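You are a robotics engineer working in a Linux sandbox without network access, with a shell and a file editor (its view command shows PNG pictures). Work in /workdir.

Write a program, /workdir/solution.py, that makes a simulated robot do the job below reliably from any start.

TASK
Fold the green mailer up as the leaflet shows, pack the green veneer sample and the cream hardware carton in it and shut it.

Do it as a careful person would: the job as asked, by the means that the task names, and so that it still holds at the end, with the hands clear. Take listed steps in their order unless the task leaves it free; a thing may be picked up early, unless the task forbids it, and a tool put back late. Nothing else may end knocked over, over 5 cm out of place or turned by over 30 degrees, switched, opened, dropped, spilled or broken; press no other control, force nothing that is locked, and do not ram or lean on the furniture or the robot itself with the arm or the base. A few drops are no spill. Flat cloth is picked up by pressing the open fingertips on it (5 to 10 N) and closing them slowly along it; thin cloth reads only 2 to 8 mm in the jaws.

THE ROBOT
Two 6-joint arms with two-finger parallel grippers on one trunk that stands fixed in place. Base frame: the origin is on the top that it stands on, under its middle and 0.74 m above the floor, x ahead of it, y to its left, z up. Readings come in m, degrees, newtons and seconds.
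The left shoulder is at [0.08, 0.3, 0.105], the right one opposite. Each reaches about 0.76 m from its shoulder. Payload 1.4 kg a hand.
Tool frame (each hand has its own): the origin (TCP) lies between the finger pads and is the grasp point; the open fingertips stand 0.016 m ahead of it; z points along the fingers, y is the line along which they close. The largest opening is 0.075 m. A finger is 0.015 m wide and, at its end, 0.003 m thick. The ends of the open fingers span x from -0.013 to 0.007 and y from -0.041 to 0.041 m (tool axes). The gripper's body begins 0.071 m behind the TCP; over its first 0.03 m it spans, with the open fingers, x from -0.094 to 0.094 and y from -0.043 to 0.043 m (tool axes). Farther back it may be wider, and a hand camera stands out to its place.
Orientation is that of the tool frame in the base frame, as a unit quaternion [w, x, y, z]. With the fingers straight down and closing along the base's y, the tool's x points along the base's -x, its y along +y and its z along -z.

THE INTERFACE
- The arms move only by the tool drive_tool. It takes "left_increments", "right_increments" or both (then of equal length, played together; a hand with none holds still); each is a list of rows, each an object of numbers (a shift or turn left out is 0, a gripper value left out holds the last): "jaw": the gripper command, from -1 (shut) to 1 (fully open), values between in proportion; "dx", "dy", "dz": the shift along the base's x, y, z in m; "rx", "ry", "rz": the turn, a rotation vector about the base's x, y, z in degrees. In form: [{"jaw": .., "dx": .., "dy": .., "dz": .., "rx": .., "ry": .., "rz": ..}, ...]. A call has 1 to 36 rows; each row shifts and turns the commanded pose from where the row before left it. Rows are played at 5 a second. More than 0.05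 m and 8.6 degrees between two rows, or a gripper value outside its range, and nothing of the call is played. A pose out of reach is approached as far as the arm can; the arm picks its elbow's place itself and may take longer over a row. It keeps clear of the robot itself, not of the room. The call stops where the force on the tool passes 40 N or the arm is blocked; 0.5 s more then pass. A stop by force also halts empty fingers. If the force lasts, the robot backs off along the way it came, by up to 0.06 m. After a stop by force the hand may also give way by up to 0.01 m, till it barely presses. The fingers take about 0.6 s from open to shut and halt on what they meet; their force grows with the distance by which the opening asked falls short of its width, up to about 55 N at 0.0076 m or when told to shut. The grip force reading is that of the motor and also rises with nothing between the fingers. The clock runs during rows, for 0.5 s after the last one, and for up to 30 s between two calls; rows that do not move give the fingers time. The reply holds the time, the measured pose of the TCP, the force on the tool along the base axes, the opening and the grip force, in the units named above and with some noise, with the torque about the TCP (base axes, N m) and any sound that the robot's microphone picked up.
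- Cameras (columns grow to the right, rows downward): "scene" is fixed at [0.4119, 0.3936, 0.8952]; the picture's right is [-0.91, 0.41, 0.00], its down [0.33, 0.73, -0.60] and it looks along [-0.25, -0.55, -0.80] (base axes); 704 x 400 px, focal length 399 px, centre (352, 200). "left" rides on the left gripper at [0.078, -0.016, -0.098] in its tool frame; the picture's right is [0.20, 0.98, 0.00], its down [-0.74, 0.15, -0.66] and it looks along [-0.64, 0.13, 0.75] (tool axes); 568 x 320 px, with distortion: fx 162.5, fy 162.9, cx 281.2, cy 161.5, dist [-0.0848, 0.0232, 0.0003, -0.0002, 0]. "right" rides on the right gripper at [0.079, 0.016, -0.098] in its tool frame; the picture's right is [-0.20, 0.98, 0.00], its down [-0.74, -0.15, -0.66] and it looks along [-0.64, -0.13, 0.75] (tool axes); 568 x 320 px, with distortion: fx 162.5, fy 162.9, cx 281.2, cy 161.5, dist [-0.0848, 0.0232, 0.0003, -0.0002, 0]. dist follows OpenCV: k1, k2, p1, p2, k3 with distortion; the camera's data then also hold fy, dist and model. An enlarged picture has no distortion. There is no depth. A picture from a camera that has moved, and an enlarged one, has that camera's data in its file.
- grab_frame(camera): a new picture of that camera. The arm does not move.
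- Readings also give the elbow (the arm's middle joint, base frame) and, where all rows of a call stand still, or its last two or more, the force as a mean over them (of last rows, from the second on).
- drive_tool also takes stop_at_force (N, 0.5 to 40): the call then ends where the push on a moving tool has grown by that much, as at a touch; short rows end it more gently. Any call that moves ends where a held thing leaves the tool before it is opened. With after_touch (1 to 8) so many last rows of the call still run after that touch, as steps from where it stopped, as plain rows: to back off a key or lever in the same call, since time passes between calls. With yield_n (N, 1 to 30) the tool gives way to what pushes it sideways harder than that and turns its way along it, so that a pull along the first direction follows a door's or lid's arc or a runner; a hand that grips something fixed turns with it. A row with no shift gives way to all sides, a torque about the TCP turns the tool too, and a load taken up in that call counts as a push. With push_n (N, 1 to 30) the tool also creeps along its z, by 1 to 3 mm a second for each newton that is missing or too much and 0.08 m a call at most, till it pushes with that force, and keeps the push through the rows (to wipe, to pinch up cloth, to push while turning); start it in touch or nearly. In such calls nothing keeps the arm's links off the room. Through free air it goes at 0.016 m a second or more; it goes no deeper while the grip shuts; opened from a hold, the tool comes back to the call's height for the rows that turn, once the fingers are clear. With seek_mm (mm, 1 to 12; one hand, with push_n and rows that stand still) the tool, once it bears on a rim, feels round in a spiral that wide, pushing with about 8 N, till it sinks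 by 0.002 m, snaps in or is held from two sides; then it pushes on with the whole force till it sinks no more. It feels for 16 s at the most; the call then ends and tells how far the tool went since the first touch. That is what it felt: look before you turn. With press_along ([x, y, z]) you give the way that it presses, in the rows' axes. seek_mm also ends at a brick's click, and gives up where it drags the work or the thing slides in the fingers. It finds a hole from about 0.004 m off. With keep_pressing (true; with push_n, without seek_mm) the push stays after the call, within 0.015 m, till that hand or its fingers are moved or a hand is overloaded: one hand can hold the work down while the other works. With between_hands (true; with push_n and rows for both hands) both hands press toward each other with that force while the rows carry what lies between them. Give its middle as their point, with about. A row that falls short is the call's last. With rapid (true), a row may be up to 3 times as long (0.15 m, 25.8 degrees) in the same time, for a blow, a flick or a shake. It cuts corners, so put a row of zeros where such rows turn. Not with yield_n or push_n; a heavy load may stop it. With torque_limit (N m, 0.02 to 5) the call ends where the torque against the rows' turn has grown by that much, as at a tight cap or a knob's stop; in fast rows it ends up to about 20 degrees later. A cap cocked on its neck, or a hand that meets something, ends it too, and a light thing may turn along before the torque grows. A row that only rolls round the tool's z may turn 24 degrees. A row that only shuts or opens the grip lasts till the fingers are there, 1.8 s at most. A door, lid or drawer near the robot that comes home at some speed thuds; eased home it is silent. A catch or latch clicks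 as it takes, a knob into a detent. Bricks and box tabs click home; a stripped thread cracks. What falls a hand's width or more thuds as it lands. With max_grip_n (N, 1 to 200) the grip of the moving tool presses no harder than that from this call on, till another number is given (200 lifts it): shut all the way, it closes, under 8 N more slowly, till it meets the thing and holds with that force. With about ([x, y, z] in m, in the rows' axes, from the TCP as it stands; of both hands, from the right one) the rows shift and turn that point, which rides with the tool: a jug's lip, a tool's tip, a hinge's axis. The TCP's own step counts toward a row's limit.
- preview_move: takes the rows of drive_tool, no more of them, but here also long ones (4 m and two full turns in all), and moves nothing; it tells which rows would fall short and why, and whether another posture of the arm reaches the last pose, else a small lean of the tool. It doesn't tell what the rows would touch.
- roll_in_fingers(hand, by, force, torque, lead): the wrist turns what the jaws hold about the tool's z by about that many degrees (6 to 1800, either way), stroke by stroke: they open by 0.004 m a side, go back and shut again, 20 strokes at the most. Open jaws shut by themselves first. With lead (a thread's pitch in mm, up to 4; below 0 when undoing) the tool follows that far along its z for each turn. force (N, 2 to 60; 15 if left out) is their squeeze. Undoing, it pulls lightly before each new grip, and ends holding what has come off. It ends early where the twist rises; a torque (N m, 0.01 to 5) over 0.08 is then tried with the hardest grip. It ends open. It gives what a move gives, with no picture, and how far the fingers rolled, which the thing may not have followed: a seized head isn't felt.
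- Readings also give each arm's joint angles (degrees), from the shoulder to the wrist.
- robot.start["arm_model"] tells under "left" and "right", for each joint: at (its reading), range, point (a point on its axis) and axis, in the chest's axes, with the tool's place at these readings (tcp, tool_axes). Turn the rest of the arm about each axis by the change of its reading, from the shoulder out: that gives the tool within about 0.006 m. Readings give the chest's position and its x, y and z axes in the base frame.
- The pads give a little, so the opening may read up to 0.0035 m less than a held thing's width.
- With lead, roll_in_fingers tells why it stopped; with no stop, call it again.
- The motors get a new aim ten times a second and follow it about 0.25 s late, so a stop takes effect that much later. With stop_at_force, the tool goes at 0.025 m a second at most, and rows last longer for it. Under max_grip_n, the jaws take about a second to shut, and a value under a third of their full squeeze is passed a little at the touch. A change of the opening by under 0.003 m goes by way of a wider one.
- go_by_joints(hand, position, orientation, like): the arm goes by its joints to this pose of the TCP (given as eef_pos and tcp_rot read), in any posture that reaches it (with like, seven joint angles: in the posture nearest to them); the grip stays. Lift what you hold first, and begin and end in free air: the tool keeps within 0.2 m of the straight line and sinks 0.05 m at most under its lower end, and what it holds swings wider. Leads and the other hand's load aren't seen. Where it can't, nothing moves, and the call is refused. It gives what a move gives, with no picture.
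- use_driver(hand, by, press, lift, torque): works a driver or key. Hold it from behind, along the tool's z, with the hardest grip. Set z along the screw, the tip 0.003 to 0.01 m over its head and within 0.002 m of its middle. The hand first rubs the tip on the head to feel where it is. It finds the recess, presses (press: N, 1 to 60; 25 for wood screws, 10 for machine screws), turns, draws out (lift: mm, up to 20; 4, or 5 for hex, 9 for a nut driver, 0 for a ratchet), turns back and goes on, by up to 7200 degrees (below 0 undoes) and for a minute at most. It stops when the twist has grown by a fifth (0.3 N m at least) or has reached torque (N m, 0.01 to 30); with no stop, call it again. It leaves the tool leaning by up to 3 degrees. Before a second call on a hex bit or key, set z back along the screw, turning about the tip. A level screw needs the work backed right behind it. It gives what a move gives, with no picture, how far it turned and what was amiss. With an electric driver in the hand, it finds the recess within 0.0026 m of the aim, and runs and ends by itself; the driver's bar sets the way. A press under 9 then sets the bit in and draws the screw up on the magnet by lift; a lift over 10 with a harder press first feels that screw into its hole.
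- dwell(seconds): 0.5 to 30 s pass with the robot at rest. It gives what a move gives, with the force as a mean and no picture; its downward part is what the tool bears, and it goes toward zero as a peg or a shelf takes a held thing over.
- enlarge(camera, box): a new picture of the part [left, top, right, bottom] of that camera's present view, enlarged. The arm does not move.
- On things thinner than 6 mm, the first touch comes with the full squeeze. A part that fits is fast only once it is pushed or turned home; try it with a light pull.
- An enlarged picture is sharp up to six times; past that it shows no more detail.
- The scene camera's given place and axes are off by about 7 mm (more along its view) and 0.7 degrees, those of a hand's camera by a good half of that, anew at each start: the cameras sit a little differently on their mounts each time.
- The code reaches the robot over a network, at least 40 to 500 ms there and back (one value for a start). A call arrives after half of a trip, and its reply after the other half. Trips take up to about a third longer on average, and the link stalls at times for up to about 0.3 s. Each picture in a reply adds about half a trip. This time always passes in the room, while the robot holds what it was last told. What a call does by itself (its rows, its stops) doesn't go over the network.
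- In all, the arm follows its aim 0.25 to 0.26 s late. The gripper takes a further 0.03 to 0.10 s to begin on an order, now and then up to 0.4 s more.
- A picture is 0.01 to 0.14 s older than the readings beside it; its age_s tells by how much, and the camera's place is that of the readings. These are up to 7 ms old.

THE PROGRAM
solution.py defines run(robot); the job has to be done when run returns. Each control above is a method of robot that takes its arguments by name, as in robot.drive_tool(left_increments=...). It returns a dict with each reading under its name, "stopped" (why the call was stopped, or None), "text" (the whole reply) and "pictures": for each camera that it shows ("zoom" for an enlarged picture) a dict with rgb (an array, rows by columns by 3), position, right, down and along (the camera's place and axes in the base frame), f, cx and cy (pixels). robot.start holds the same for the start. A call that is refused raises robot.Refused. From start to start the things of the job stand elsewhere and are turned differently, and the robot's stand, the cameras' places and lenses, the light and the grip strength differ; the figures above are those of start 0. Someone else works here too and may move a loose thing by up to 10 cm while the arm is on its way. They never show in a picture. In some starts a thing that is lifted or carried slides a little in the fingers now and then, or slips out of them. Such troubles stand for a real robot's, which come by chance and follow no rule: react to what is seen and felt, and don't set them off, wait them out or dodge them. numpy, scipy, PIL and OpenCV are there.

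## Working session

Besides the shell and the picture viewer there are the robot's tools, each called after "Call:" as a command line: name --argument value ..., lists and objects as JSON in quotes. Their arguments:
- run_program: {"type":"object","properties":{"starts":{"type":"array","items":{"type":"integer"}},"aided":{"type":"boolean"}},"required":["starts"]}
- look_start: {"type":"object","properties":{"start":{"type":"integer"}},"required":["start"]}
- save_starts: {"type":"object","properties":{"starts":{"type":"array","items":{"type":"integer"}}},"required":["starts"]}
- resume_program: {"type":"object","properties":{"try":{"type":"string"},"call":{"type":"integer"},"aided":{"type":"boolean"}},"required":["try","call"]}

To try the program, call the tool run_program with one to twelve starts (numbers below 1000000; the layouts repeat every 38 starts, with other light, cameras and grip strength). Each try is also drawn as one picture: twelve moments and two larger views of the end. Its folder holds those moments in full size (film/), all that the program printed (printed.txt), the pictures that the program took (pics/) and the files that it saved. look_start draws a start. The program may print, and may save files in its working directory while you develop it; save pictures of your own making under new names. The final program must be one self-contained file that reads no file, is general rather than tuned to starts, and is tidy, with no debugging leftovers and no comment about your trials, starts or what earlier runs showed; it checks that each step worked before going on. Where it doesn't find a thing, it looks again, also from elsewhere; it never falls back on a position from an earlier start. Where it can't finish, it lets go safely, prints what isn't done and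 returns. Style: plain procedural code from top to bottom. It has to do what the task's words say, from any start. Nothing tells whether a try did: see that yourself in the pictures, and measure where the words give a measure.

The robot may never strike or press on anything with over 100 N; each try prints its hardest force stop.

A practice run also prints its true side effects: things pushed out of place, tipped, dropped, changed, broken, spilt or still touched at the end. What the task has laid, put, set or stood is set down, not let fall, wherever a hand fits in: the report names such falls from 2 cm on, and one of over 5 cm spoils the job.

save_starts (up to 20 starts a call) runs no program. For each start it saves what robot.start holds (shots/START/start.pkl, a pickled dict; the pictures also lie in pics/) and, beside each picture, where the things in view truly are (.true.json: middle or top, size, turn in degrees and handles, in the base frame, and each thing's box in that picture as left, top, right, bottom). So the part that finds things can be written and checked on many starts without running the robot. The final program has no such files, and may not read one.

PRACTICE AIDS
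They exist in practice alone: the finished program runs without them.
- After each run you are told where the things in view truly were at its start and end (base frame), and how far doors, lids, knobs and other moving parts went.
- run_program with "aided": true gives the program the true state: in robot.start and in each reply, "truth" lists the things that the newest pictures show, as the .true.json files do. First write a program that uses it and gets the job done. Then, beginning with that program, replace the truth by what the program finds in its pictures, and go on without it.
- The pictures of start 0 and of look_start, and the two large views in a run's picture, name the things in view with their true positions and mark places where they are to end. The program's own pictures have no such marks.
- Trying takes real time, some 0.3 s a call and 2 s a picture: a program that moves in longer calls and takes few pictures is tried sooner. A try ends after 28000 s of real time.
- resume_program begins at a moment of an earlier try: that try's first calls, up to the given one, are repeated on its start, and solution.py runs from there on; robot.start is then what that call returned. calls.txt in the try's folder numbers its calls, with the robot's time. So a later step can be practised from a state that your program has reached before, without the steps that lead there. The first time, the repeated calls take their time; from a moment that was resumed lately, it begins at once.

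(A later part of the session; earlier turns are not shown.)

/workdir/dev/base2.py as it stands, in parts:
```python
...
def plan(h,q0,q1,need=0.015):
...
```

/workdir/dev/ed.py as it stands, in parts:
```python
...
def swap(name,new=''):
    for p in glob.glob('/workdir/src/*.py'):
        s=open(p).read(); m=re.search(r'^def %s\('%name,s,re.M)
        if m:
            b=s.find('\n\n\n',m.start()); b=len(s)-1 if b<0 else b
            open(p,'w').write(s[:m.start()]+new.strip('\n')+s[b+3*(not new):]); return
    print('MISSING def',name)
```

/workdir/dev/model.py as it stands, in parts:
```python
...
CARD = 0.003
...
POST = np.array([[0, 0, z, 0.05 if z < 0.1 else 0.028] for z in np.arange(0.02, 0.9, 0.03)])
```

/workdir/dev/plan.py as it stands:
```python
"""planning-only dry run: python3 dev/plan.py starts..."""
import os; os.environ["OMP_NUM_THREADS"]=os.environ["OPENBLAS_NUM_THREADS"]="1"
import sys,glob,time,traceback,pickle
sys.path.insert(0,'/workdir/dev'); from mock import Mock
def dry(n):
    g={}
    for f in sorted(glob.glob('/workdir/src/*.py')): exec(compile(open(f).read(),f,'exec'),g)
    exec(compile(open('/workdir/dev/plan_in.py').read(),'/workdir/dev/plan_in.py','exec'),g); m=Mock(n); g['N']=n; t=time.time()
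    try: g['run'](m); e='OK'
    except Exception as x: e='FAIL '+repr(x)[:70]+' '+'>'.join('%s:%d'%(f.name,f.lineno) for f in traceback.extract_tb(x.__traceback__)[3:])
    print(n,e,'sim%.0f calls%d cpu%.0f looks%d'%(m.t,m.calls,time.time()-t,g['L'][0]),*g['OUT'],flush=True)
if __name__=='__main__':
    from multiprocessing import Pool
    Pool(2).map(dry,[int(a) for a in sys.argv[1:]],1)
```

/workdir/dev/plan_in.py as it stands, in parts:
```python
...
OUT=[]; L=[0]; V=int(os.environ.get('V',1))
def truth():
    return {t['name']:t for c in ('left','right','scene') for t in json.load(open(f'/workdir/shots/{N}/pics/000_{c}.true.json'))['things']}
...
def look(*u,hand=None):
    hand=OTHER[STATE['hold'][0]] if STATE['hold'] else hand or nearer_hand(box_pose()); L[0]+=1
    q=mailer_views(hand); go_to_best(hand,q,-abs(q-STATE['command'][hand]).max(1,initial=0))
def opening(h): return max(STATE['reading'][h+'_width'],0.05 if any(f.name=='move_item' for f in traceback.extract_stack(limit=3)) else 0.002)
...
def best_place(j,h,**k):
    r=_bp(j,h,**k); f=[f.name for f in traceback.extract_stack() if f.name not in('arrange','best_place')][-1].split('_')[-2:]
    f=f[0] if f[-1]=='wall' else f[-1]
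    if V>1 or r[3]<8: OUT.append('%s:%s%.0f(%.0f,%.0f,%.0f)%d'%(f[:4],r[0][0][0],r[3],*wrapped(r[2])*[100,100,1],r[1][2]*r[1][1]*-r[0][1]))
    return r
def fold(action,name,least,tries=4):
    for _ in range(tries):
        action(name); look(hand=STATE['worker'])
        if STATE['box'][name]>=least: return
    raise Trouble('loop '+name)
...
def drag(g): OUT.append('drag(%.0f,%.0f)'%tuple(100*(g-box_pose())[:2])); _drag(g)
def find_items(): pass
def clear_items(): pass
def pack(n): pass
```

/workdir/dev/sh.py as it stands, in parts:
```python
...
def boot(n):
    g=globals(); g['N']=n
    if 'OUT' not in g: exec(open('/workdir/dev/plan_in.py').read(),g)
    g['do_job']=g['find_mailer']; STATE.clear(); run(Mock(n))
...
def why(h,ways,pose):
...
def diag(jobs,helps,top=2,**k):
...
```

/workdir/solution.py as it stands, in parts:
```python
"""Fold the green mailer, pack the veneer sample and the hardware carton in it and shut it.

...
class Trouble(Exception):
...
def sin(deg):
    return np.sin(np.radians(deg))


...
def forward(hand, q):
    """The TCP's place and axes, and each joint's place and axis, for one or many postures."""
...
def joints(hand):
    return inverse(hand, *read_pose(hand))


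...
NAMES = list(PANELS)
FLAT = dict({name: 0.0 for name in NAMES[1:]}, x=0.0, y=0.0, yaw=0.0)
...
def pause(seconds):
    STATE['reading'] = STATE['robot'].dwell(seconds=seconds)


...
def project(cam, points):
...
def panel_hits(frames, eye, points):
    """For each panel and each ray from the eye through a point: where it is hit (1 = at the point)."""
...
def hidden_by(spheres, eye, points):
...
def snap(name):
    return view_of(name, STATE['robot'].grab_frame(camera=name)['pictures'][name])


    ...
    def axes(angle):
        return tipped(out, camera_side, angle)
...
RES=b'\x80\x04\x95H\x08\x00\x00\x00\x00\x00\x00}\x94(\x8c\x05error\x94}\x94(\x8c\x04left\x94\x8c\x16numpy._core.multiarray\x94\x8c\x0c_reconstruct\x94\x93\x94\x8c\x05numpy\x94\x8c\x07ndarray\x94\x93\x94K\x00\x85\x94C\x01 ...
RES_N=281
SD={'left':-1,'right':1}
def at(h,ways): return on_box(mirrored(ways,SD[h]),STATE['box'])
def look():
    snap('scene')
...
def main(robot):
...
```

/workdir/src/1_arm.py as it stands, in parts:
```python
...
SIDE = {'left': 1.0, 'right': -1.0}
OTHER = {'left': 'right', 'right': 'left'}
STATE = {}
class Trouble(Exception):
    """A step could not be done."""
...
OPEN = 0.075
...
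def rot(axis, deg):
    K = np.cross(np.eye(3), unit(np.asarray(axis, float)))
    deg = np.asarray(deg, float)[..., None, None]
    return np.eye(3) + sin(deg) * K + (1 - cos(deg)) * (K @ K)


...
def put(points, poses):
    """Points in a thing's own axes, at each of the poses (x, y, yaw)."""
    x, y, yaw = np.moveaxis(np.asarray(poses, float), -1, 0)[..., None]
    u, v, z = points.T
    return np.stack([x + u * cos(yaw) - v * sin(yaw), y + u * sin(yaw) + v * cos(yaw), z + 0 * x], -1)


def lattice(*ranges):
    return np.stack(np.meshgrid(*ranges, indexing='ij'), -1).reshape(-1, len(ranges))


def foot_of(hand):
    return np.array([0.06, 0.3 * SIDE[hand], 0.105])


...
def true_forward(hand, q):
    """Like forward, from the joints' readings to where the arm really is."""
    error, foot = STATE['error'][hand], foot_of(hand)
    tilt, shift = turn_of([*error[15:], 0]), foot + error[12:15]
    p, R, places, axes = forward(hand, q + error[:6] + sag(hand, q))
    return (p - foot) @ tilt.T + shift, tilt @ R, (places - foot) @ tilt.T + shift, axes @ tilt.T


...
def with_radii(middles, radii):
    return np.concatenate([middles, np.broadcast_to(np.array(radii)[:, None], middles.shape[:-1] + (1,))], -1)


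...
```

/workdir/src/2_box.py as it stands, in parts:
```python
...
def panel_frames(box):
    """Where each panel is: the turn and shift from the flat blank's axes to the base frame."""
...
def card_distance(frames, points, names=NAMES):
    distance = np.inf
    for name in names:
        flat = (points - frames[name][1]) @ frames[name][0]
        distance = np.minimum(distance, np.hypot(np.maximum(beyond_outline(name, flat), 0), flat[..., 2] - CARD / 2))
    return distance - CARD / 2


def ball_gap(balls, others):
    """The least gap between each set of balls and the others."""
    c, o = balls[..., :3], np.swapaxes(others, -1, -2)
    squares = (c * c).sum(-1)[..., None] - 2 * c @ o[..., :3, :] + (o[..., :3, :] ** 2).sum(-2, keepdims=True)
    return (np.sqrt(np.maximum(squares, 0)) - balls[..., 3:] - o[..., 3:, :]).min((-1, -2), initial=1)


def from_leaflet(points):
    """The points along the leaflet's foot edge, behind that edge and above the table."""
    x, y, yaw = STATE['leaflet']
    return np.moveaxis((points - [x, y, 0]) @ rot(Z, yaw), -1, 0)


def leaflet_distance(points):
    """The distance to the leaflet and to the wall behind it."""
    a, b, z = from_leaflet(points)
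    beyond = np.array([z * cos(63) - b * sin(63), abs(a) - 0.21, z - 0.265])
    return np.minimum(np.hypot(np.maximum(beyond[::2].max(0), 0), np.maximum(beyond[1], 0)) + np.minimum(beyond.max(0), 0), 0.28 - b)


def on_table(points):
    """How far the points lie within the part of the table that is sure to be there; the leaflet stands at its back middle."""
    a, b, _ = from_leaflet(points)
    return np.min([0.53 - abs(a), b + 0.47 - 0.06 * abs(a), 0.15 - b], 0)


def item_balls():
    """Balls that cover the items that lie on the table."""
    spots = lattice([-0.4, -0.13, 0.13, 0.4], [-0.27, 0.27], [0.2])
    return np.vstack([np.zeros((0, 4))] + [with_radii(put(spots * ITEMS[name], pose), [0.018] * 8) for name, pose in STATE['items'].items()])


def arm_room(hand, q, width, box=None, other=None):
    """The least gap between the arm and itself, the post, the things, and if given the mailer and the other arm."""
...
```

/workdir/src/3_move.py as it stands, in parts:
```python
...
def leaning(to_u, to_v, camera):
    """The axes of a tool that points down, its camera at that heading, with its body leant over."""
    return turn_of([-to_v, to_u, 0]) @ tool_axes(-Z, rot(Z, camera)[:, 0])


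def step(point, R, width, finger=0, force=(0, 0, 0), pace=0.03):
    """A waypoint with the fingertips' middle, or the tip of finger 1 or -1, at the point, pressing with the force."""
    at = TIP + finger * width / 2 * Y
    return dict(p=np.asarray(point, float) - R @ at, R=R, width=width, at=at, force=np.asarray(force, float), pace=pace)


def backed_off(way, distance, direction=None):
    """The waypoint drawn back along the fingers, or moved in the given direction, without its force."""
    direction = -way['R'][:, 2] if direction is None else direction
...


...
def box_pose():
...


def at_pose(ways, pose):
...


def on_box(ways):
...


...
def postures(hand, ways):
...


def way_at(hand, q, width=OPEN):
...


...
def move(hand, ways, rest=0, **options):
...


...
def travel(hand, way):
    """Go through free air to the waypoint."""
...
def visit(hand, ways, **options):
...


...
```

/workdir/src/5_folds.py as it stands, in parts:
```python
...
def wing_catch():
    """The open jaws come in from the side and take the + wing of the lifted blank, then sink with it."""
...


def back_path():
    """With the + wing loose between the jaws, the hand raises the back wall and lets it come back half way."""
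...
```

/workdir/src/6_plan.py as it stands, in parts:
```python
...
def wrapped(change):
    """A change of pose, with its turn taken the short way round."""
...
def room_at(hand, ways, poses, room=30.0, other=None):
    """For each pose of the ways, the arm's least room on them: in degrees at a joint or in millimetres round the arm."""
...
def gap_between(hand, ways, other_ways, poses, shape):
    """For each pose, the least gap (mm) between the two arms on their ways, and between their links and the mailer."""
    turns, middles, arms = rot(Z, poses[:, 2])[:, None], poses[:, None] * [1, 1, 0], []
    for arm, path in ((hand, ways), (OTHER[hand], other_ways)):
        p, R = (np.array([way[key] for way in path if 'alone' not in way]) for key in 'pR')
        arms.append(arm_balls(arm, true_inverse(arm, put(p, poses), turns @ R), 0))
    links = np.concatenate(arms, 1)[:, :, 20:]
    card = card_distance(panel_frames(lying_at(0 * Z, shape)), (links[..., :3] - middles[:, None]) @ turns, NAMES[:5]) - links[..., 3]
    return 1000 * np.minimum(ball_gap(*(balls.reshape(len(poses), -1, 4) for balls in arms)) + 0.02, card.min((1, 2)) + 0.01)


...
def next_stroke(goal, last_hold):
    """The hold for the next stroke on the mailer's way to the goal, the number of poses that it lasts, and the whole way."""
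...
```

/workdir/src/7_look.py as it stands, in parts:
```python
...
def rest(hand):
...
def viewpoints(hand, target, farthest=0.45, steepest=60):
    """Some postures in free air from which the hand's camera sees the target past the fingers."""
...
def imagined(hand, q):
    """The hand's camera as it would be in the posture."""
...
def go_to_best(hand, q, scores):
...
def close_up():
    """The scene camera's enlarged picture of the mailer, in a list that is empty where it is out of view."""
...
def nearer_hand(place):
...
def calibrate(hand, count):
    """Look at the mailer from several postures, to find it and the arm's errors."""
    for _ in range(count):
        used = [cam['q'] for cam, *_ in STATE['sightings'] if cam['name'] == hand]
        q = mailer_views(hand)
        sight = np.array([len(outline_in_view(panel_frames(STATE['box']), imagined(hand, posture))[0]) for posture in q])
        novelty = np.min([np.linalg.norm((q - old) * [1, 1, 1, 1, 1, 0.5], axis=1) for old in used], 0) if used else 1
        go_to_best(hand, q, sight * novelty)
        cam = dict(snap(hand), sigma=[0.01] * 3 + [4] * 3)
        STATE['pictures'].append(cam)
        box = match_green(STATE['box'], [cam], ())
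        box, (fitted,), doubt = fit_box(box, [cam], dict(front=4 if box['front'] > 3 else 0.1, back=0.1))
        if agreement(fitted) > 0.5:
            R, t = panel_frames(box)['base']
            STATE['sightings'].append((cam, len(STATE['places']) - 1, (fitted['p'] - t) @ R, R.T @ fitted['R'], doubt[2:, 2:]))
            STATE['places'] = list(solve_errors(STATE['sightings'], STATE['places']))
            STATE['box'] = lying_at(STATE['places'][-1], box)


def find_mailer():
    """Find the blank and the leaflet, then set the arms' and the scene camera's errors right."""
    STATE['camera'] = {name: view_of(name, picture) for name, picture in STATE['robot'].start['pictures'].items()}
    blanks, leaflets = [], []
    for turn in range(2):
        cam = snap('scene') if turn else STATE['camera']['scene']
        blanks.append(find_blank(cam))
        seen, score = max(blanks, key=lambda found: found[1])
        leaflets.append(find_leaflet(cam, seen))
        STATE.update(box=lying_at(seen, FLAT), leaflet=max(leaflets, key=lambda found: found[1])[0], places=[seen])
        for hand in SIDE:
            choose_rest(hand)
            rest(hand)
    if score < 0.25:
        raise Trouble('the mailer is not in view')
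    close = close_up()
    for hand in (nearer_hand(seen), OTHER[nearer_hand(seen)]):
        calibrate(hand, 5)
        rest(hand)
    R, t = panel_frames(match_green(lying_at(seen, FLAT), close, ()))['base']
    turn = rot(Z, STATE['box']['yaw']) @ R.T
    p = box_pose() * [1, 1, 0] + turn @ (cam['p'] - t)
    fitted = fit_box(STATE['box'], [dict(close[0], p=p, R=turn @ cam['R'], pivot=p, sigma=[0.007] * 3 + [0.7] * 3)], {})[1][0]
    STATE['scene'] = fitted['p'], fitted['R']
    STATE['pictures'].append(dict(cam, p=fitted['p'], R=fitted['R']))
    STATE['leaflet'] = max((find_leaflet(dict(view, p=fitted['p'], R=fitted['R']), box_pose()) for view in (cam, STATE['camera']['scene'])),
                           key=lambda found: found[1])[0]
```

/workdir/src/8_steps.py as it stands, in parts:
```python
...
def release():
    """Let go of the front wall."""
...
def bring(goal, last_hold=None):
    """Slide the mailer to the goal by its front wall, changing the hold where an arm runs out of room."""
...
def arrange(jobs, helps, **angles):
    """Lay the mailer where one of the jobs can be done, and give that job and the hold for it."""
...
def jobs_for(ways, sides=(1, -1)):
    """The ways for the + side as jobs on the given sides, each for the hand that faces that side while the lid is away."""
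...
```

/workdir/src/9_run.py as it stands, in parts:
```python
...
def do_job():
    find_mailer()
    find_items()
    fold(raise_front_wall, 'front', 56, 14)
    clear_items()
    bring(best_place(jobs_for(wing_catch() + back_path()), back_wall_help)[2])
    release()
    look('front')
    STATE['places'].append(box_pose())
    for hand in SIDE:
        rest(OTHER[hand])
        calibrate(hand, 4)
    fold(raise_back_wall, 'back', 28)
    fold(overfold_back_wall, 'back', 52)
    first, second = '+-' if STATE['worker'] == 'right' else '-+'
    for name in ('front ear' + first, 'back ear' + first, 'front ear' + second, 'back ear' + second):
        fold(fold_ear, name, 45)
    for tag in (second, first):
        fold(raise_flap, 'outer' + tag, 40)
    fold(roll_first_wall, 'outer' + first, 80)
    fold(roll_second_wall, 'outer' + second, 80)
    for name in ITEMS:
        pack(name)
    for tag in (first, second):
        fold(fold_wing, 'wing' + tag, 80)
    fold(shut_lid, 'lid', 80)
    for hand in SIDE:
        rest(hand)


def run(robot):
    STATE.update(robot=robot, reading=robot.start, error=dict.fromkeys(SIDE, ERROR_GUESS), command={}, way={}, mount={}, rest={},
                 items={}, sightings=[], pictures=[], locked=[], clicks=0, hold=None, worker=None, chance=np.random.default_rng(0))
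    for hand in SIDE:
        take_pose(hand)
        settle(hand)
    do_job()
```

```bash
cd /workdir
cat > src/8b_items.py <<'E'
# ---------------------------------------------------------------- the items

def grasp(turn, lean):
    """The grip across an item's middle, in its own axes."""
    return step([0, 0, 0.003], rot(Z, turn) @ leaning(lean, 0, 0), 0)


def pick_path(shut):
    astride = dict(shut, width=OPEN)
    return [backed_off(astride, 0.05), dict(astride, pace=0.015)] + [shut] * 5 + [backed_off(shut, 0.035, Z)]


def put_path(shut, floor, over):
    """The item goes down from the height over onto the floor; the jaws open and rise again."""
    down = backed_off(shut, floor, Z)
    loose = dict(down, width=0.062)
    return [backed_off(shut, over, Z), backed_off(down, 0.01, Z), dict(down, pace=0.005), down, loose, loose, backed_off(loose, over - floor, Z)]


def grips_on(name):
    """The hands and grips that reach the item, with their room."""
    pose = STATE['items'].pop(name)
    options = [(hand, turn, lean, room_at(hand, pick_path(grasp(turn, lean)), pose[None])[0])
               for hand, turn, lean in product(SIDE, (0, 180), (0, 15, 30, -15, -30))]
    STATE['items'][name] = pose
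    return [option for option in options if option[3] > 0]


def move_item(name, hand, shut, put_ways):
    """Take the item from the table and set it down by the ways, carrying it low as far as the mailer allows."""
    def check():
        if abs(opening(hand) - ITEMS[name][1]) > 0.006:
            raise Trouble('the %s is not in the jaws' % name)
    visit(hand, at_pose(pick_path(shut), STATE['items'].pop(name)), max_grip_n=35)
    check()
    low = dict(put_ways[0], p=np.r_[put_ways[0]['p'][:2], STATE['way'][hand]['p'][2]])
    line = np.linspace(STATE['command'][hand], postures(hand, [low])[0], 15)
    clear = np.minimum(card_distance(panel_frames(STATE['box']), true_forward(hand, line)[0]) - 0.08, arm_room(hand, line, OPEN, STATE['box']))
    count = np.cumprod(clear > 0.015).sum()
    if count > 2:
        travel(hand, way_at(hand, line[count - 1], 0))
    move(hand, [backed_off(STATE['way'][hand], put_ways[0]['p'][2] - STATE['way'][hand]['p'][2], Z)])
    check()
    travel(hand, put_ways[0])
    check()
    move(hand, put_ways[1:4])
    check()
    move(hand, put_ways[4:])


def clear_items():
    """Lay the items aside where the blank will slide and the hands will work."""
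    goal = best_place(jobs_for(wing_catch() + back_path()), back_wall_help, items={})[2]


def pack(name):
    pass


E
./ed <<'E'
swap('clear_items','''
def put_aside(name, track):
    """Lay the item aside if it is near the blank's track or where the hands will work."""
    work = np.linspace(track[-1, :2], [0.24, 0], 8)
    frames = panel_frames(FLAT)

    def distance(poses):
        seen = (poses[:, None] - track) * [1, 1, 0]
        to_blank = card_distance(frames, np.einsum('nki,kij->nkj', seen, rot(Z, track[:, 2]))).min(1) - 0.1
        return 1000 * np.minimum(np.minimum(to_blank, 0.5 * (np.linalg.norm(poses[:, None, :2] - work, axis=2).min(1) - 0.43)), 0.02)
    if distance(STATE['items'][name][None])[0] > 0:
        return
    locate(name)
    spots = lattice(np.arange(-0.3, 0.7, 0.03), np.arange(-0.84, 0.85, 0.03), range(0, 360, 45))
    corners = put(lattice([-0.5, 0, 0.5], [-0.5, 0.5], [0]) * ITEMS[name], spots)
    options, pose = grips_on(name), STATE['items'].pop(name)
    others = np.vstack([item_balls(), POST[:1], [[*foot_of(hand)[:2], 0, 0.07] for hand in SIDE]])
    spots = spots[np.min([on_table(corners).min(1), leaflet_distance(corners).min(1) - 0.03, ball_gap(with_radii(corners, [0.04] * 6), others)], 0) > 0]
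    merit, best, choice = distance(spots) - 20 * np.linalg.norm(wrapped(spots - pose) * [1, 1, 0.001], axis=1), distance(pose[None])[0], None
    for hand, turn, lean, room in options:
        room = room_at(hand, put_path(grasp(turn, lean), 0, 0.045)[::3], spots, min(room, 12))
        scores = merit + 3 * (room - 12) - abs(lean) / 10 - 999 * (room <= 0)
        if scores.max() > best:
            best, choice = scores.max(), (hand, grasp(turn, lean), spots[scores.argmax()])
    STATE['items'][name] = pose
    if choice:
        hand, shut, spot = choice
        rest(OTHER[hand])
        locate(name, hand)
        move_item(name, hand, shut, at_pose(put_path(shut, 0, 0.045), spot))
        STATE['items'][name] = spot
''')
swap('pack','''
def pack(name):
    """Set the item into the mailer, on what is there already."""
    locate(name)
    floor = CARD + sum(ITEMS[other][2] for other in STATE['packed'])
    options = [option for option in grips_on(name)]
    options = [option for option in options if option[3] >= min(8, max(room for *_, room in options))]
    jobs = [(hand, (turn, lean), put_path(grasp(turn + flip, lean), floor, 0.085))
            for hand, turn, lean, _ in options if lean >= min(0, max(option[2] for option in options)) for flip in (0, 180)]
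    hand, (turn, lean), ways, _ = arrange(jobs, lambda hold, side: [])
    release()
    look(hand=hand)
    rest(OTHER[hand])
    locate(name, hand)
    move_item(name, hand, grasp(turn, lean), on_box(ways))
    STATE['packed'].append(name)
''')
sub(6,"""    turns, middles, arms = rot""","""    if not other_ways:
        return np.inf
    turns, middles, arms = rot""")
sub(9,"""    fold(raise_front_wall, 'front', 56, 14)
    clear_items()
    bring(best_place(jobs_for(wing_catch() + back_path()), back_wall_help)[2])
""","""    fold(raise_front_wall, 'front', 56, 14)
    items, STATE['items'] = STATE['items'], {}
    hold, goal = best_place(jobs_for(wing_catch() + back_path()), back_wall_help)[1:3]
    track, STATE['items'] = next_stroke(goal, hold)[2], items
    for name in ITEMS:
        put_aside(name, track)
    bring(goal, hold)
""","locked=[],","locked=[], packed=[],")
sub('dev/plan_in.py',"""def find_items(): pass
def clear_items(): pass
def pack(n): pass
""","""def find_items():
    T=truth(); STATE['items']={k:np.r_[T[c+k]['centre'][:2],T[c+k]['yaw']] for k,c in zip(ITEMS,('green ','cream '))}
def locate(name,hand=None):
    p=STATE['items'][name]; hand=hand or nearer_hand(p); release(); q=viewpoints(hand,p*[1,1,0],.3,45); go_to_best(hand,q,-abs(q-STATE['command'][hand]).max(1,initial=0))
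_mi=move_item
def move_item(n,h,s,w):
    if V>1: OUT.append('%s:%s(%.0f,%.0f)>(%.0f,%.0f)l%d'%(n[0],h[0],*100*STATE['items'][n][:2],*100*w[0]['p'][:2],-np.degrees(np.arcsin(s['R'][2,0]))))
    _mi(n,h,s,w)
""")
E
V=2 python3 dev/plan.py 26 33 8 13
```

```text
33 FAIL TypeError("bad operand type for unary -: 'tuple'") pack:91>arrange:54>best_place:21 sim441 calls167 cpu101 looks29 drag(-6,16) job:l16(27,-7,-66)125 h:r(12,-1)>(3,-48)l0 back:l16(27,-7,-66)125 back:r16(27,-7,-78)125 ear:l16(27,-7,-78)125 ear:l16(27,-7,-84)125 ear:r16(27,-7,-96)125 ear:r16(27,-7,-96)125 flap:r16(30,-4,-96)125 flap:l16(32,-4,-102)125 firs:l10(32,-4,-102)125 seco:r15(35,0,-114)125
26 FAIL TypeError("bad operand type for unary -: 'tuple'") pack:91>arrange:54>best_place:21 sim445 calls169 cpu122 looks25 job:l16(27,-3,-66)125 v:r(31,-28)>(30,-51)l0 h:l(25,34)>(-6,39)l0 back:l16(27,-3,-66)125 back:r16(27,-3,-78)125 ear:l16(27,-3,-78)125 ear:l16(27,-3,-90)125 ear:r16(27,-3,-90)125 ear:r16(27,-3,-90)125 flap:r16(27,-3,-90)125 flap:l16(29,-1,-96)125 firs:l10(29,-1,-96)125 seco:r15(30,2,-108)125
8 FAIL TypeError("bad operand type for unary -: 'tuple'") pack:91>arrange:54>best_place:21 sim488 calls181 cpu98 looks33 drag(0,16) job:l16(26,-7,-66)125 h:l(12,17)>(-18,21)l0 back:l16(26,-7,-66)125 back:r16(26,-7,-84)125 ear:l16(26,-7,-72)125 ear:l16(26,-7,-90)125 ear:r16(24,-4,-90)125 ear:r16(24,-4,-84)125 flap:r13(26,-4,-96)125 flap:l13(26,-12,-120)100 firs:l10(26,-1,-108)125 seco:r15(24,6,-102)125
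13 FAIL TypeError("bad operand type for unary -: 'tuple'") pack:91>arrange:54>best_place:21 sim436 calls162 cpu105 looks28 drag(4,10) job:l16(29,-10,-78)125 h:l(9,10)>(-15,27)l0 back:l16(29,-10,-78)125 back:r16(29,-10,-78)125 ear:l16(29,-10,-78)125 ear:l16(29,-10,-78)125 ear:r16(29,-9,-102)125 ear:r16(29,-9,-96)125 flap:r16(29,-4,-96)125 flap:l16(29,-1,-96)125 firs:l10(29,-1,-96)125 seco:r15(27,3,-102)125
```

```bash
cd /workdir && cat >> src/7_look.py <<'E'
def in_sight(cam, points):
    """Which points on the table the camera sees well."""
    uv, ray = project(cam, points), points - cam['p']
    sharp = cam['fx'] * -ray[:, 2] / (ray * ray).sum(1) > 220
    within = (ray @ cam['R'][:, 2] > 0.05) & (uv > 12).all(1) & (uv < np.subtract(cam['rgb'].shape[1::-1], 12)).all(1)
    return sharp & within & ~hidden_by(cam['robot'], cam['p'], points) & (panel_hits(panel_frames(STATE['box']), cam['p'], points) > 1).all(0)


def locate(name, hand=None):
    """Look for the item, first where it was last seen, till two pictures agree on where it lies."""
    release()
    spots = lattice(np.arange(-0.3, 0.8, 0.02), np.arange(-0.9, 0.9, 0.02), [0.016])
    reach = np.min([np.linalg.norm(spots - foot_of(arm), axis=1) for arm in SIDE], 0)
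    spots = spots[(on_table(spots) > -0.05) & (leaflet_distance(spots) > 0.01) & (reach < 0.76)]
    unseen = spots[(card_distance(panel_frames(STATE['box']), spots) > 0.04) & (on_table(spots) > 0) & (from_leaflet(spots)[1] < 0.05) & (reach > 0.13)]
    guess = STATE['items'].get(name, STATE['last seen'].get(name))
    near = box_pose() + rot(Z, STATE['leaflet'][2]) @ [0.38 if name == 'hardware carton' else -0.38, 0.06, 0] if guess is None else guess
    for _ in range(16):
        if guess is None and not len(unseen):
            break
        target = unseen[np.linalg.norm(unseen[:, :2] - near[:2], axis=1).argmin()] if guess is None else guess * [1, 1, 0]
        eye = hand if hand and guess is not None else nearer_hand(target)
        q = viewpoints(eye, target) if guess is None else viewpoints(eye, target, 0.3, 50)
        wanted = unseen if guess is None else put(lattice(np.linspace(-0.09, 0.09, 7), np.linspace(-0.06, 0.06, 5), [0.016]), guess)
        unseen = unseen[np.linalg.norm(unseen - target, axis=1) > 0.05]
        try:
            go_to_best(eye, q, [in_sight(imagined(eye, posture), wanted).sum() for posture in q])
        except Trouble:
            guess = None
            continue
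        cam = snap(eye)
        unseen = unseen[~in_sight(cam, unseen)]
        found = find_item(cam, name, spots[in_sight(cam, spots)])
        if found is not None and guess is not None and np.hypot(*(found - guess)[:2]) < 0.012 and abs(sin(found[2] - guess[2])) < 0.15:
            STATE['items'][name] = STATE['last seen'][name] = np.r_[found[:2], found[2] + 180 * round((guess[2] - found[2]) / 180)]
            return
        guess = found
    raise Trouble('the %s is not to be found' % name)


E
./ed <<'E'
sub(9,"    find_items()\n","    for name in ITEMS:\n        locate(name)\n","chance=np.random.default_rng(0))","chance=np.random.default_rng(0))\n    STATE['last seen'] = {}"," pictures=[],","")
sub(7,"        STATE['pictures'].append(cam)\n","","    STATE['pictures'].append(dict(cam, p=fitted['p'], R=fitted['R']))\n","")
sub(6,"""    if not other_ways:
        return np.inf
""","","(OTHER[hand], other_ways)):\n        p, R","(OTHER[hand], other_ways))[:1 + bool(other_ways)]:\n        p, R",
"    return 1000 * np.minimum(ball_gap(*(balls.reshape(len(poses), -1, 4) for balls in arms)) + 0.02,","    apart = ball_gap(*(balls.reshape(len(poses), -1, 4) for balls in arms)) if other_ways else 1\n    return 1000 * np.minimum(apart + 0.02,")
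sub('dev/plan_in.py',"r[1][2]*r[1][1]*-r[0][1]","r[1][2]*(-1 if r[1][1]==r[0][1] else 1)","def find_items():\n    T=truth(); STATE['items']={k:np.r_[T[c+k]['centre'][:2],T[c+k]['yaw']] for k,c in zip(ITEMS,('green ','cream '))}\n","",
"    p=STATE['items'][name];","    t=truth()[{'v':'green ','h':'cream '}[name[0]]+name]; p=STATE['items'].setdefault(name,np.r_[t['centre'][:2],t['yaw']]);")
E
cat > dev/real.py <<'E'
# ---- development overlay
import pickle,traceback,time
from PIL import Image
np.set_printoptions(precision=3,suppress=True,linewidth=170)
DBG=dict(T={},pics=[],n=0,states={},off=np.zeros(3),old=dict(FLAT),v=0,cpu=time.time())
def log(*a):
    if 'f' not in DBG: DBG['f']=open('log.txt','w')
    print(*a,file=DBG['f']); DBG['f'].flush()
TN={'front':'front wall','back':'back wall','lid':'lid','tuck':'tuck flap'}
for t_,s_ in (('+','right'),('-','left')): TN.update({'outer'+t_:s_+' outer wall','top'+t_:s_+' wall top','inner'+t_:s_+' inner wall','front ear'+t_:s_+' front ear','back ear'+t_:s_+' back ear','wing'+t_:s_+' lid wing'})
IN={'veneer sample':'green veneer sample','hardware carton':'cream hardware carton'}
SH=lambda n:''.join(w[0] for w in n.split())+n[-1] if n[-1] in '+-' else n[0].upper()
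def tbox(T=None):
    T=T or DBG['T']; m=T['green mailer']
    return dict(FLAT,x=m['centre'][0],y=m['centre'][1],yaw=m['yaw'],**{n:T['green mailer '+t]['now'] for n,t in TN.items() if 'green mailer '+t in T})
def mine(pose):
    "true pose -> the program's frame"
    o=DBG['off']; return rot(Z,o[2])@(np.array(pose)*[1,1,0])+o+pose[2]*Z
def tpose(n='green mailer'): m=DBG['T'][n]; return np.r_[m['centre'][:2],m['yaw']]
def tstate():
    if 'green mailer' not in DBG['T']: return ''
    b=tbox(); old=DBG['old']; ch=[n for n in NAMES[1:] if abs(b[n]-old[n])>2.4]; old.update({n:b[n] for n in ch}); t=DBG['T']['green mailer']['tilt']
    return ('tilt%d '%t if t>1 else '')+' '.join('%s=%.0f'%(SH(n),b[n]) for n in ch)
def est():
    if 'green mailer' not in DBG['T']: return 'M%.0f,%.0f,%.0f '%tuple(wrapped(box_pose())*[100,100,1])+' '.join('%s%.0f'%(SH(n),STATE['box'][n]) for n in NAMES[1:] if abs(STATE['box'][n]-DBG['old'][n])>5)+(DBG['old'].update(STATE['box']) or '')
    b=tbox(); e=wrapped(box_pose()-mine(tpose()))
    return 'M%.0f,%.0f,%.0f '%tuple(tpose()*[100,100,1])+('STALE ' if DBG.get('stale') else '')+'e%.0f,%.0f,%.0f '%tuple(np.round(e*[1000,1000,1])+0)+tstate()+''.join(' ~%s%.0f'%(SH(n),STATE['box'][n]) for n in NAMES[1:] if abs(STATE['box'][n]-b[n])>(4 if n in DBG.get('uns',()) else 12))
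def keep(): DBG['states'][DBG['n']]=pickle.dumps(({k:v for k,v in STATE.items() if k not in('robot','reading','camera','sightings')},DBG['off'],DBG['old']))
class Spy:
    def __init__(s,r): s.r=r; s.start=r.start; s.Refused=r.Refused; s.upd(r.start)
    def upd(s,r):
        L=r.get('truth') or []
        for x in L: DBG['T'][x['name']]=x
        if L: DBG['stale']='green mailer' not in [x['name'] for x in L] and (DBG.get('stale') or not r.get('pictures'))
    def __getattr__(s,n):
        def f(**k):
            keep(); r=getattr(s.r,n)(**k); s.upd(r); DBG['n']+=1
            ex=[l for l in r.get('text','').split('\n') if l and not re.match('time|left_|right_|chest|left joints|right joints|stops so far',l)]
            if ex and n in('drive_tool','dwell'): log('  !',DBG['n'],re.sub(r'\(the readings are.*one|; the commanded pose.*one','',' | '.join(ex))[:150])
            for c,p in (r.get('pictures') or {}).items(): DBG['pics'].append((DBG['n'],k.get('camera'),p,{a:b for a,b in STATE['reading'].items() if a not in('pictures','truth')},dict(DBG['T']),[f.name for f in traceback.extract_stack()][-6:]))
            return r
        return f
def say(tag,h=None):
    s=''
    if h:
        w=STATE['way'][h]; p,R=true_forward(h,joints(h))[:2]; B=rot(Z,STATE['box']['yaw']); r=STATE['reading']
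        s='%s err%s F%s w%.1f g%.0f'%(h[0],np.round(1000*(p+R@w['at']-w['p']-w['R']@w['at'])@B).astype(int),np.round(np.array(r[h+'_contact_force'])@B).astype(int),1000*opening(h),r[h+'_grip_force'])
    log('  .%d'%DBG['n'],tag,s,tstate())
def shot(name,cam=None): Image.fromarray((snap(cam) if cam else close_up()[0])['rgb'].astype(np.uint8)).save(name+'.png')
def wrap(name,before=None,after=None):
    old=globals()[name]
    def f(*a,**k):
        if before: before(*a,**k)
        try: r=old(*a,**k)
        except Trouble as e:
            if not hasattr(e,'seen'): e.seen=1; log('TROUBLE#%d'%DBG['n'],str(e)[:60],'>'.join(f.name for f in traceback.extract_tb(e.__traceback__) if f.name!='f'))
            raise
        if after: after(r,*a,**k)
        return r
    globals()[name]=f
def _cal(r,h,n):
    if 'green mailer' in DBG['T']:
        t=tpose(); d=wrapped(box_pose()-t)[2]; DBG['off']=np.r_[(box_pose()-rot(Z,d)@t)[:2],d]
    log(' cal#%d'%DBG['n'],h[0],len(STATE['sightings']),'off',np.round(DBG['off']*[1000,1000,1],1))
wrap('calibrate',after=_cal)
wrap('measure',after=lambda r,c,u=():(DBG.update(uns=u),log(' l#%d'%DBG['n'],c[0]['name'][0],'%.2f'%r,est())))
for n_ in 'raise_front_wall raise_back_wall overfold_back_wall fold_ear raise_flap roll_first_wall roll_second_wall fold_wing shut_lid pack'.split(): wrap(n_,lambda n,*a,k=n_:log('>#%d'%DBG['n'],k,n if n[-1] in'+-' else ''))
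wrap('best_place',after=lambda r,*a,**k:log(' plan %s%.0f(%.0f,%.0f,%.0f)'%(r[0][0][0],r[3],*wrapped(r[2])*[100,100,1]),*r[1][1:]))
wrap('drag',lambda g:log(' drag(%.0f,%.0f)'%tuple(100*(g-box_pose())[:2])))
wrap('look')
wrap('locate',after=lambda r,n,h=None:log(' loc#%d'%DBG['n'],n[0],np.round(STATE['items'][n]*[100,100,1]),*(['e',np.round(wrapped(2*(STATE['items'][n]-mine(tpose(IN[n]))))*[500,500,.5])] if IN[n] in DBG['T'] else [])))
wrap('move_item',after=lambda r,n,h,*a:log(' moved#%d'%DBG['n'],n[0],h[0]))
def _mv(r,paths,*a,**k):
    f=[f for f in traceback.extract_stack() if f.name not in('f','_mv','move','visit','hold_wall')][-1]
    say('%s:%d'%(f.name[-9:],f.lineno),list(paths)[0])
wrap('move_hands',after=_mv)
_run=run
def run(robot):
    try:
        if 'RES' in globals():
            s,DBG['off'],DBG['old']=pickle.loads(RES); STATE.update(s,robot=Spy(robot),reading=robot.start,sightings=[]); DBG['n']=RES_N
            if type(robot).__name__=='Mock':
                for h in SIDE: robot.P[h]=forward(h,STATE['command'][h])[:2]
            pause(0.5); STATE['camera']={n:snap(n) for n in('scene','left','right')}; main()
        else: _run(Spy(robot))
    except Exception: log('\n'.join(l[:140] for l in traceback.format_exc().split('\n') if not re.match(r'\s*[~^]',l))[-500:])
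    finally:
        log('END#%d t%.0f real%.0f'%(DBG['n'],STATE['reading']['time'],time.time()-DBG['cpu']),*([' '.join('%s%.0f'%(SH(n),tbox()[n]) for n in NAMES[1:])] if 'green mailer' in DBG['T'] else []))
        keep(); pickle.dump(DBG['pics'],open('pics.pkl','wb')); pickle.dump(DBG['states'],open('states.pkl','wb'))
E
cat > dev/titems.py <<'E'
def find_item(cam,name,spots):
    if IN[name] not in DBG['T'] or not len(spots): return None
    p=mine(tpose(IN[name])); return p if np.linalg.norm(spots[:,:2]-p[:2],axis=1).min()<.02 else None
E
cat > mk <<'E'
#!/bin/bash
cd /workdir; cat $(ls src/*.py | LC_ALL=C sort) "$@" > solution.py; python3 -c "compile(open('solution.py').read(),'s','exec')"
E
cat > lg <<'E'
#!/bin/bash
# ./lg [run|-] [start] [v]
if [ -z "$1" ] || [ "$1" = "-" ]; then n=$(ls /workdir/runs | tail -1 | cut -c1-3); else n=$(printf %03d $1); fi
for d in /workdir/runs/${n}_start${2:-*}; do echo "== $(basename $d)"; (if [ -z "$3" ]; then grep -v '^  \.' $d/log.txt; else cat $d/log.txt; fi) | sed 's/  */ /g; s/\[ /[/g; s/ \]/]/g; s/\.\([] ]\)/\1/g' | awk '/^(>|END|TROUBLE)/{printf "\n"} {printf "%s;",$0} END{print ""}'; done
E
V=2 python3 dev/plan.py 26 13 | cut -c1-60,380-; ./mk dev/real.py dev/titems.py; python3 dev/mock.py 26; tail -5 tmp/mock/log.txt; df -h /workdir | tail -1
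```

```text
13 OK sim696 calls272 cpu147 looks43 drag(4,10) job:l16(29,-6,-66)125 h:l(-15,27)>(22,6)l0 wing:l16(23,5,-78)125 wing:r16(23,5,-78)100 lid:l16(24,5,-90)125
26 OK sim709 calls285 cpu170 looks42 job:l16(27,-3,-66)125 vl16(30,2,18)125 h:l(-6,39)>(30,1)l-14 wing:l16(30,2,-66)125 wing:r16(30,2,-84)125 lid:r16(29,0,-84)125
mock: sim 33 s, 16 calls, cpu 6.8 s
  File "/workdir/solution.py", line 1299, in locate
    unseen = spots[(card_distance(panel_frames(STATE['box']), spots) > 0.04) & (on_table(spots) > 0) & (from_leaflet(spots)[1] < 0.05) & (re
ValueError: operands could not be broadcast together with shapes (1808,) (4950,) 

END#28 t33 real7 F0 B-0 L0 T0 o+-0 t+0 i+0 fe+-0 be+0 w+0 o--0 t-0 i-0 fe--0 be-0 w-0
/dev/vda        252G  2.7G   79G   4% /
```

```bash
cd /workdir && ./ed <<'E'
sub(7," & (reach < 0.76)]"," & (reach < 0.76) & (reach > 0.08)]"," & (reach > 0.13)]","]")
E
./mk dev/real.py dev/titems.py; python3 dev/mock.py 26; tail -n 8 tmp/mock/log.txt | cut -c1-150
```

```text
Folding the front panel: the mailer does not look as expected.
mock: sim 87 s, 32 calls, cpu 14.1 s
    look(name, 'front')
  File "/workdir/solution.py", line 1798, in f
    try: r=old(*a,**k)
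  File "/workdir/solution.py", line 1232, in look
    raise Trouble('the mailer does not look as expected')
Trouble: the mailer does not look as expected

END#61 t87 real14 F0 B-0 L0 T0 o+-0 t+0 i+0 fe+-0 be+0 w+0 o--0 t-0 i-0 fe--0 be-0 w-0
```

Call:
run_program --starts '[26]' --aided true

```text
start 26: the program ran to its end; ended at 462 s after 187 calls; force stops 2, the hardest at 41 N; side effects: sample box front is still touched; picture: runs/055_start26/film.png
truly, at the start (base frame, m): green mailer middle [0.246, -0.018, 0.002], turned 49.0 degrees; green veneer sample middle [0.312, -0.277, 0.008], turned -155.0 degrees; green mailer inside top [0.243, -0.016, 0.003], turned 49.0 degrees; cream hardware carton middle [0.254, 0.339, 0.009], turned 5.0 degrees; green mailer right inner wall middle [0.373, 0.131, 0.002], turned to 0.0 degrees (shut 90.0, open 0.0); green mailer right wall top middle [0.352, 0.105, 0.002], turned to 0.0 degrees (shut 90.0, open 0.0); green mailer left front ear middle [0.233, -0.165, 0.002], turned to -0.0 degrees (shut 90.0, open 0.0); green mailer right back ear middle [0.259, 0.128, 0.002], turned to 0.0 degrees (shut 90.0, open 0.0); green mailer right outer wall middle [0.33, 0.08, 0.002], turned to -0.0 degrees (shut 90.0, open 0.0); green mailer front wall middle [0.312, -0.075, 0.002], turned to 0.0 degrees (shut 90.0, open 0.0); green mailer right lid wing middle [0.186, 0.177, 0.002], turned to 0.0 degrees (shut 90.0, open 0.0); green mailer right front ear middle [0.389, 0.017, 0.002], turned to -0.0 degrees (shut 90.0, open 0.0); green mailer left outer wall middle [0.162, -0.116, 0.002], turned to -0.0 degrees (shut 90.0, open 0.0); green mailer left wall top middle [0.14, -0.142, 0.002],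 turned to 0.0 degrees (shut 90.0, open 0.0); green mailer left inner wall middle [0.118, -0.167, 0.002], turned to 0.0 degrees (shut 90.0, open 0.0); green mailer back wall middle [0.18, 0.038, 0.002], turned to -0.0 degrees (shut 90.0, open 0.0)
truly, at the end (base frame, m): green mailer middle [0.352, 0.003, 0.023], turned -78.0 degrees; green veneer sample middle [0.299, -0.484, 0.008], turned -135.0 degrees; green mailer inside top [0.356, 0.004, 0.023], turned -78.0 degrees; cream hardware carton middle [-0.051, 0.389, 0.009], turned 44.0 degrees; green mailer front wall middle [0.299, -0.008, 0.075], turned to 63.8 degrees (shut 90.0, open 0.0); green mailer left inner wall middle [0.312, 0.195, 0.025], turned to -0.1 degrees (shut 90.0, open 0.0); green mailer left wall top middle [0.319, 0.162, 0.024], turned to 0.0 degrees (shut 90.0, open 0.0); green mailer left outer wall middle [0.325, 0.129, 0.024], turned to 0.6 degrees (shut 90.0, open 0.0); green mailer right front ear middle [0.32, -0.126, 0.074], turned to -10.1 degrees (shut 90.0, open 0.0); green mailer left front ear middle [0.27, 0.108, 0.074], turned to -10.1 degrees (shut 90.0, open 0.0); green mailer left back ear middle [0.407, 0.137, 0.002], turned to 0.8 degrees (shut 90.0, open 0.0); green mailer back wall middle [0.433, 0.02, 0.002], turned to 22.6 degrees (shut 90.0, open 0.0); green mailer right outer wall middle [0.379, -0.123, 0.023], turned to 0.4 degrees (shut 90.0, open 0.0); green mailer left lid wing middle [0.494, 0.144, 0.01], turned to 12.4 degrees (shut 90.0, open 0.0); green mailer right wall top middle [0.386, -0.156, 0.023], turned to 0.1 degrees (shut 90.0, open 0.0); green mailer right back ear middle [0.456, -0.098, 0.002], turned to 1.0 degrees (shut 90.0, open 0.0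)
truly, parts that move: green mailer right inner wall turns from 90 (shut) to 0 (open) degrees: 0 at the start, 0 to 0.1 on the way, 0.1 at the end; green mailer right wall top turns from 90 (shut) to 0 (open) degrees: 0 at the start, -0.1 to 0.1 on the way, 0.1 at the end; green mailer left front ear turns from 90 (shut) to 0 (open) degrees: -0 at the start, -14 to -0 on the way, -10.1 at the end; green mailer right back ear turns from 90 (shut) to 0 (open) degrees: 0 at the start, 0 to 1.1 on the way, 1 at the end; green mailer right outer wall turns from 90 (shut) to 0 (open) degrees: -0 at the start, -0 to 1.2 on the way, 0.4 at the end; green mailer front wall turns from 90 (shut) to 0 (open) degrees: 0 at the start, 0 to 145.4 on the way, 63.8 at the end; green mailer right lid wing turns from 90 (shut) to 0 (open) degrees: 0 at the start, 0 to 0.2 on the way, 0.2 at the end; green mailer right front ear turns from 90 (shut) to 0 (open) degrees: -0 at the start, -17.5 to -0 on the way, -10.1 at the end
Folding the back panel: a move was cut short (stopped in row 5 (right hand): the force on the tool passed its limit at 41 N (the readings are from after the stop); the commanded pose is now the measured one).
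Folding the back panel: a move was cut short (stopped in row 4 (right hand): the force on the tool passed its limit at 40 N (the readings are from after the stop); the commanded pose is now the measured one).
```

```bash
cd /workdir && ./lg
```

```text
== 055_start26
 cal#16 r 5 off [-0.6 4.7 0.9]; cal#28 l 10 off [-4.2 0.3 0.7]; loc#35 v [31 -27 -154] e [0 0 0]; loc#39 h [25 34 6] e [0 0 0];
>#39 raise_front_wall ; l#43 r 0.88 M25,-2,49 e-2,0,0 ; l#49 r 0.71 M24,-2,49 e-1,-1,0 ;
>#49 raise_front_wall ; l#55 r 0.88 M24,-2,50 e-2,-1,-1 ;
>#55 raise_front_wall ; l#61 r 0.87 M24,-2,50 e-1,0,-1 ;
>#61 raise_front_wall ; l#67 r 0.90 M24,-1,49 e1,0,0 ; plan l16(24,-1,-72) 1 125; loc#69 v [31 -27 -154] e [0 0 0]; loc#71 v [31 -27 -154] e [0 0 0]; moved#78 v r; loc#80 h [25 34 6] e [0 0 0]; loc#83 h [25 34 6] e [0 0 0]; moved#90 h l; l#97 l 0.90 M29,8,-41 e1,-1,0 ; l#102 r 0.83 M29,8,-41 e1,-2,0 ; l#108 l 0.87 M25,-1,-72 e-1,-1,0 ; l#112 r 0.79 M25,-1,-72 e-1,-1,0 ; cal#121 l 14 off [-7.4 2.7 0]; cal#130 r 18 off [-4.2 1.9 0.4];
>#130 raise_back_wall ; plan l16(24,-1,-72) 1 125; ! 138 stopped in row 8 (right hand): the held thing left the tool; ! 141 stopped in row 5 (right hand): the force on the tool passed its limit at 41 N ;
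TROUBLE#141 a move was cut short (stopped in row 5 (right hand): the for move_hands>play; l#148 r 0.67 M28,-2,-64 e0,-2,0 ~w-25;
>#148 raise_back_wall ; plan l16(28,-1,-64) 1 125; ! 157 stopped in row 8 (right hand): the held thing left the tool; l#165 l 0.71 M27,-1,-67 e0,0,1 tilt11 ~B19;
>#165 raise_back_wall ; plan l16(27,-1,-66) 1 125; ! 174 stopped in row 4 (right hand): the force on the tool passed its limit at 40 N ;
TROUBLE#174 a move was cut short (stopped in row 4 (right hand): the for move_hands>play; l#181 r 0.02 M30,4,-93 e13,-11,3 tilt12 ~F60 ~B33 ~w-25; l#184 r 0.15 M35,0,-78 e-12,22,-5 tilt24 ~F91 ~B-2 ~w-25; l#187 r 0.01 M35,0,-78 e8,32,-4 tilt23 ~F80 ~B10 ~w-25;
TROUBLE#187 the mailer does not look as expected look;cent call last):; File "solution.py", line 1829, in run; else: _run(Spy(robot)); File "solution.py", line 1744, in run; do_job(); File "solution.py", line 1719, in do_job; fold(raise_back_wall, 'back', 28); File "solution.py", line 1696, in fold; look(name, 'front'); File "solution.py", line 1798, in f; try: r=old(*a,**k); File "solution.py", line 1232, in look; raise Trouble('the mailer does not look as expected');<run_path>.Trouble: the mailer does not look as expected;;
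END#187 t462 real679 F64 B23 L3 T-0 o+0 t+0 i+0 fe+-10 be+1 w+0 o-1 t-0 i--0 fe--10 be-1 w-12;
```

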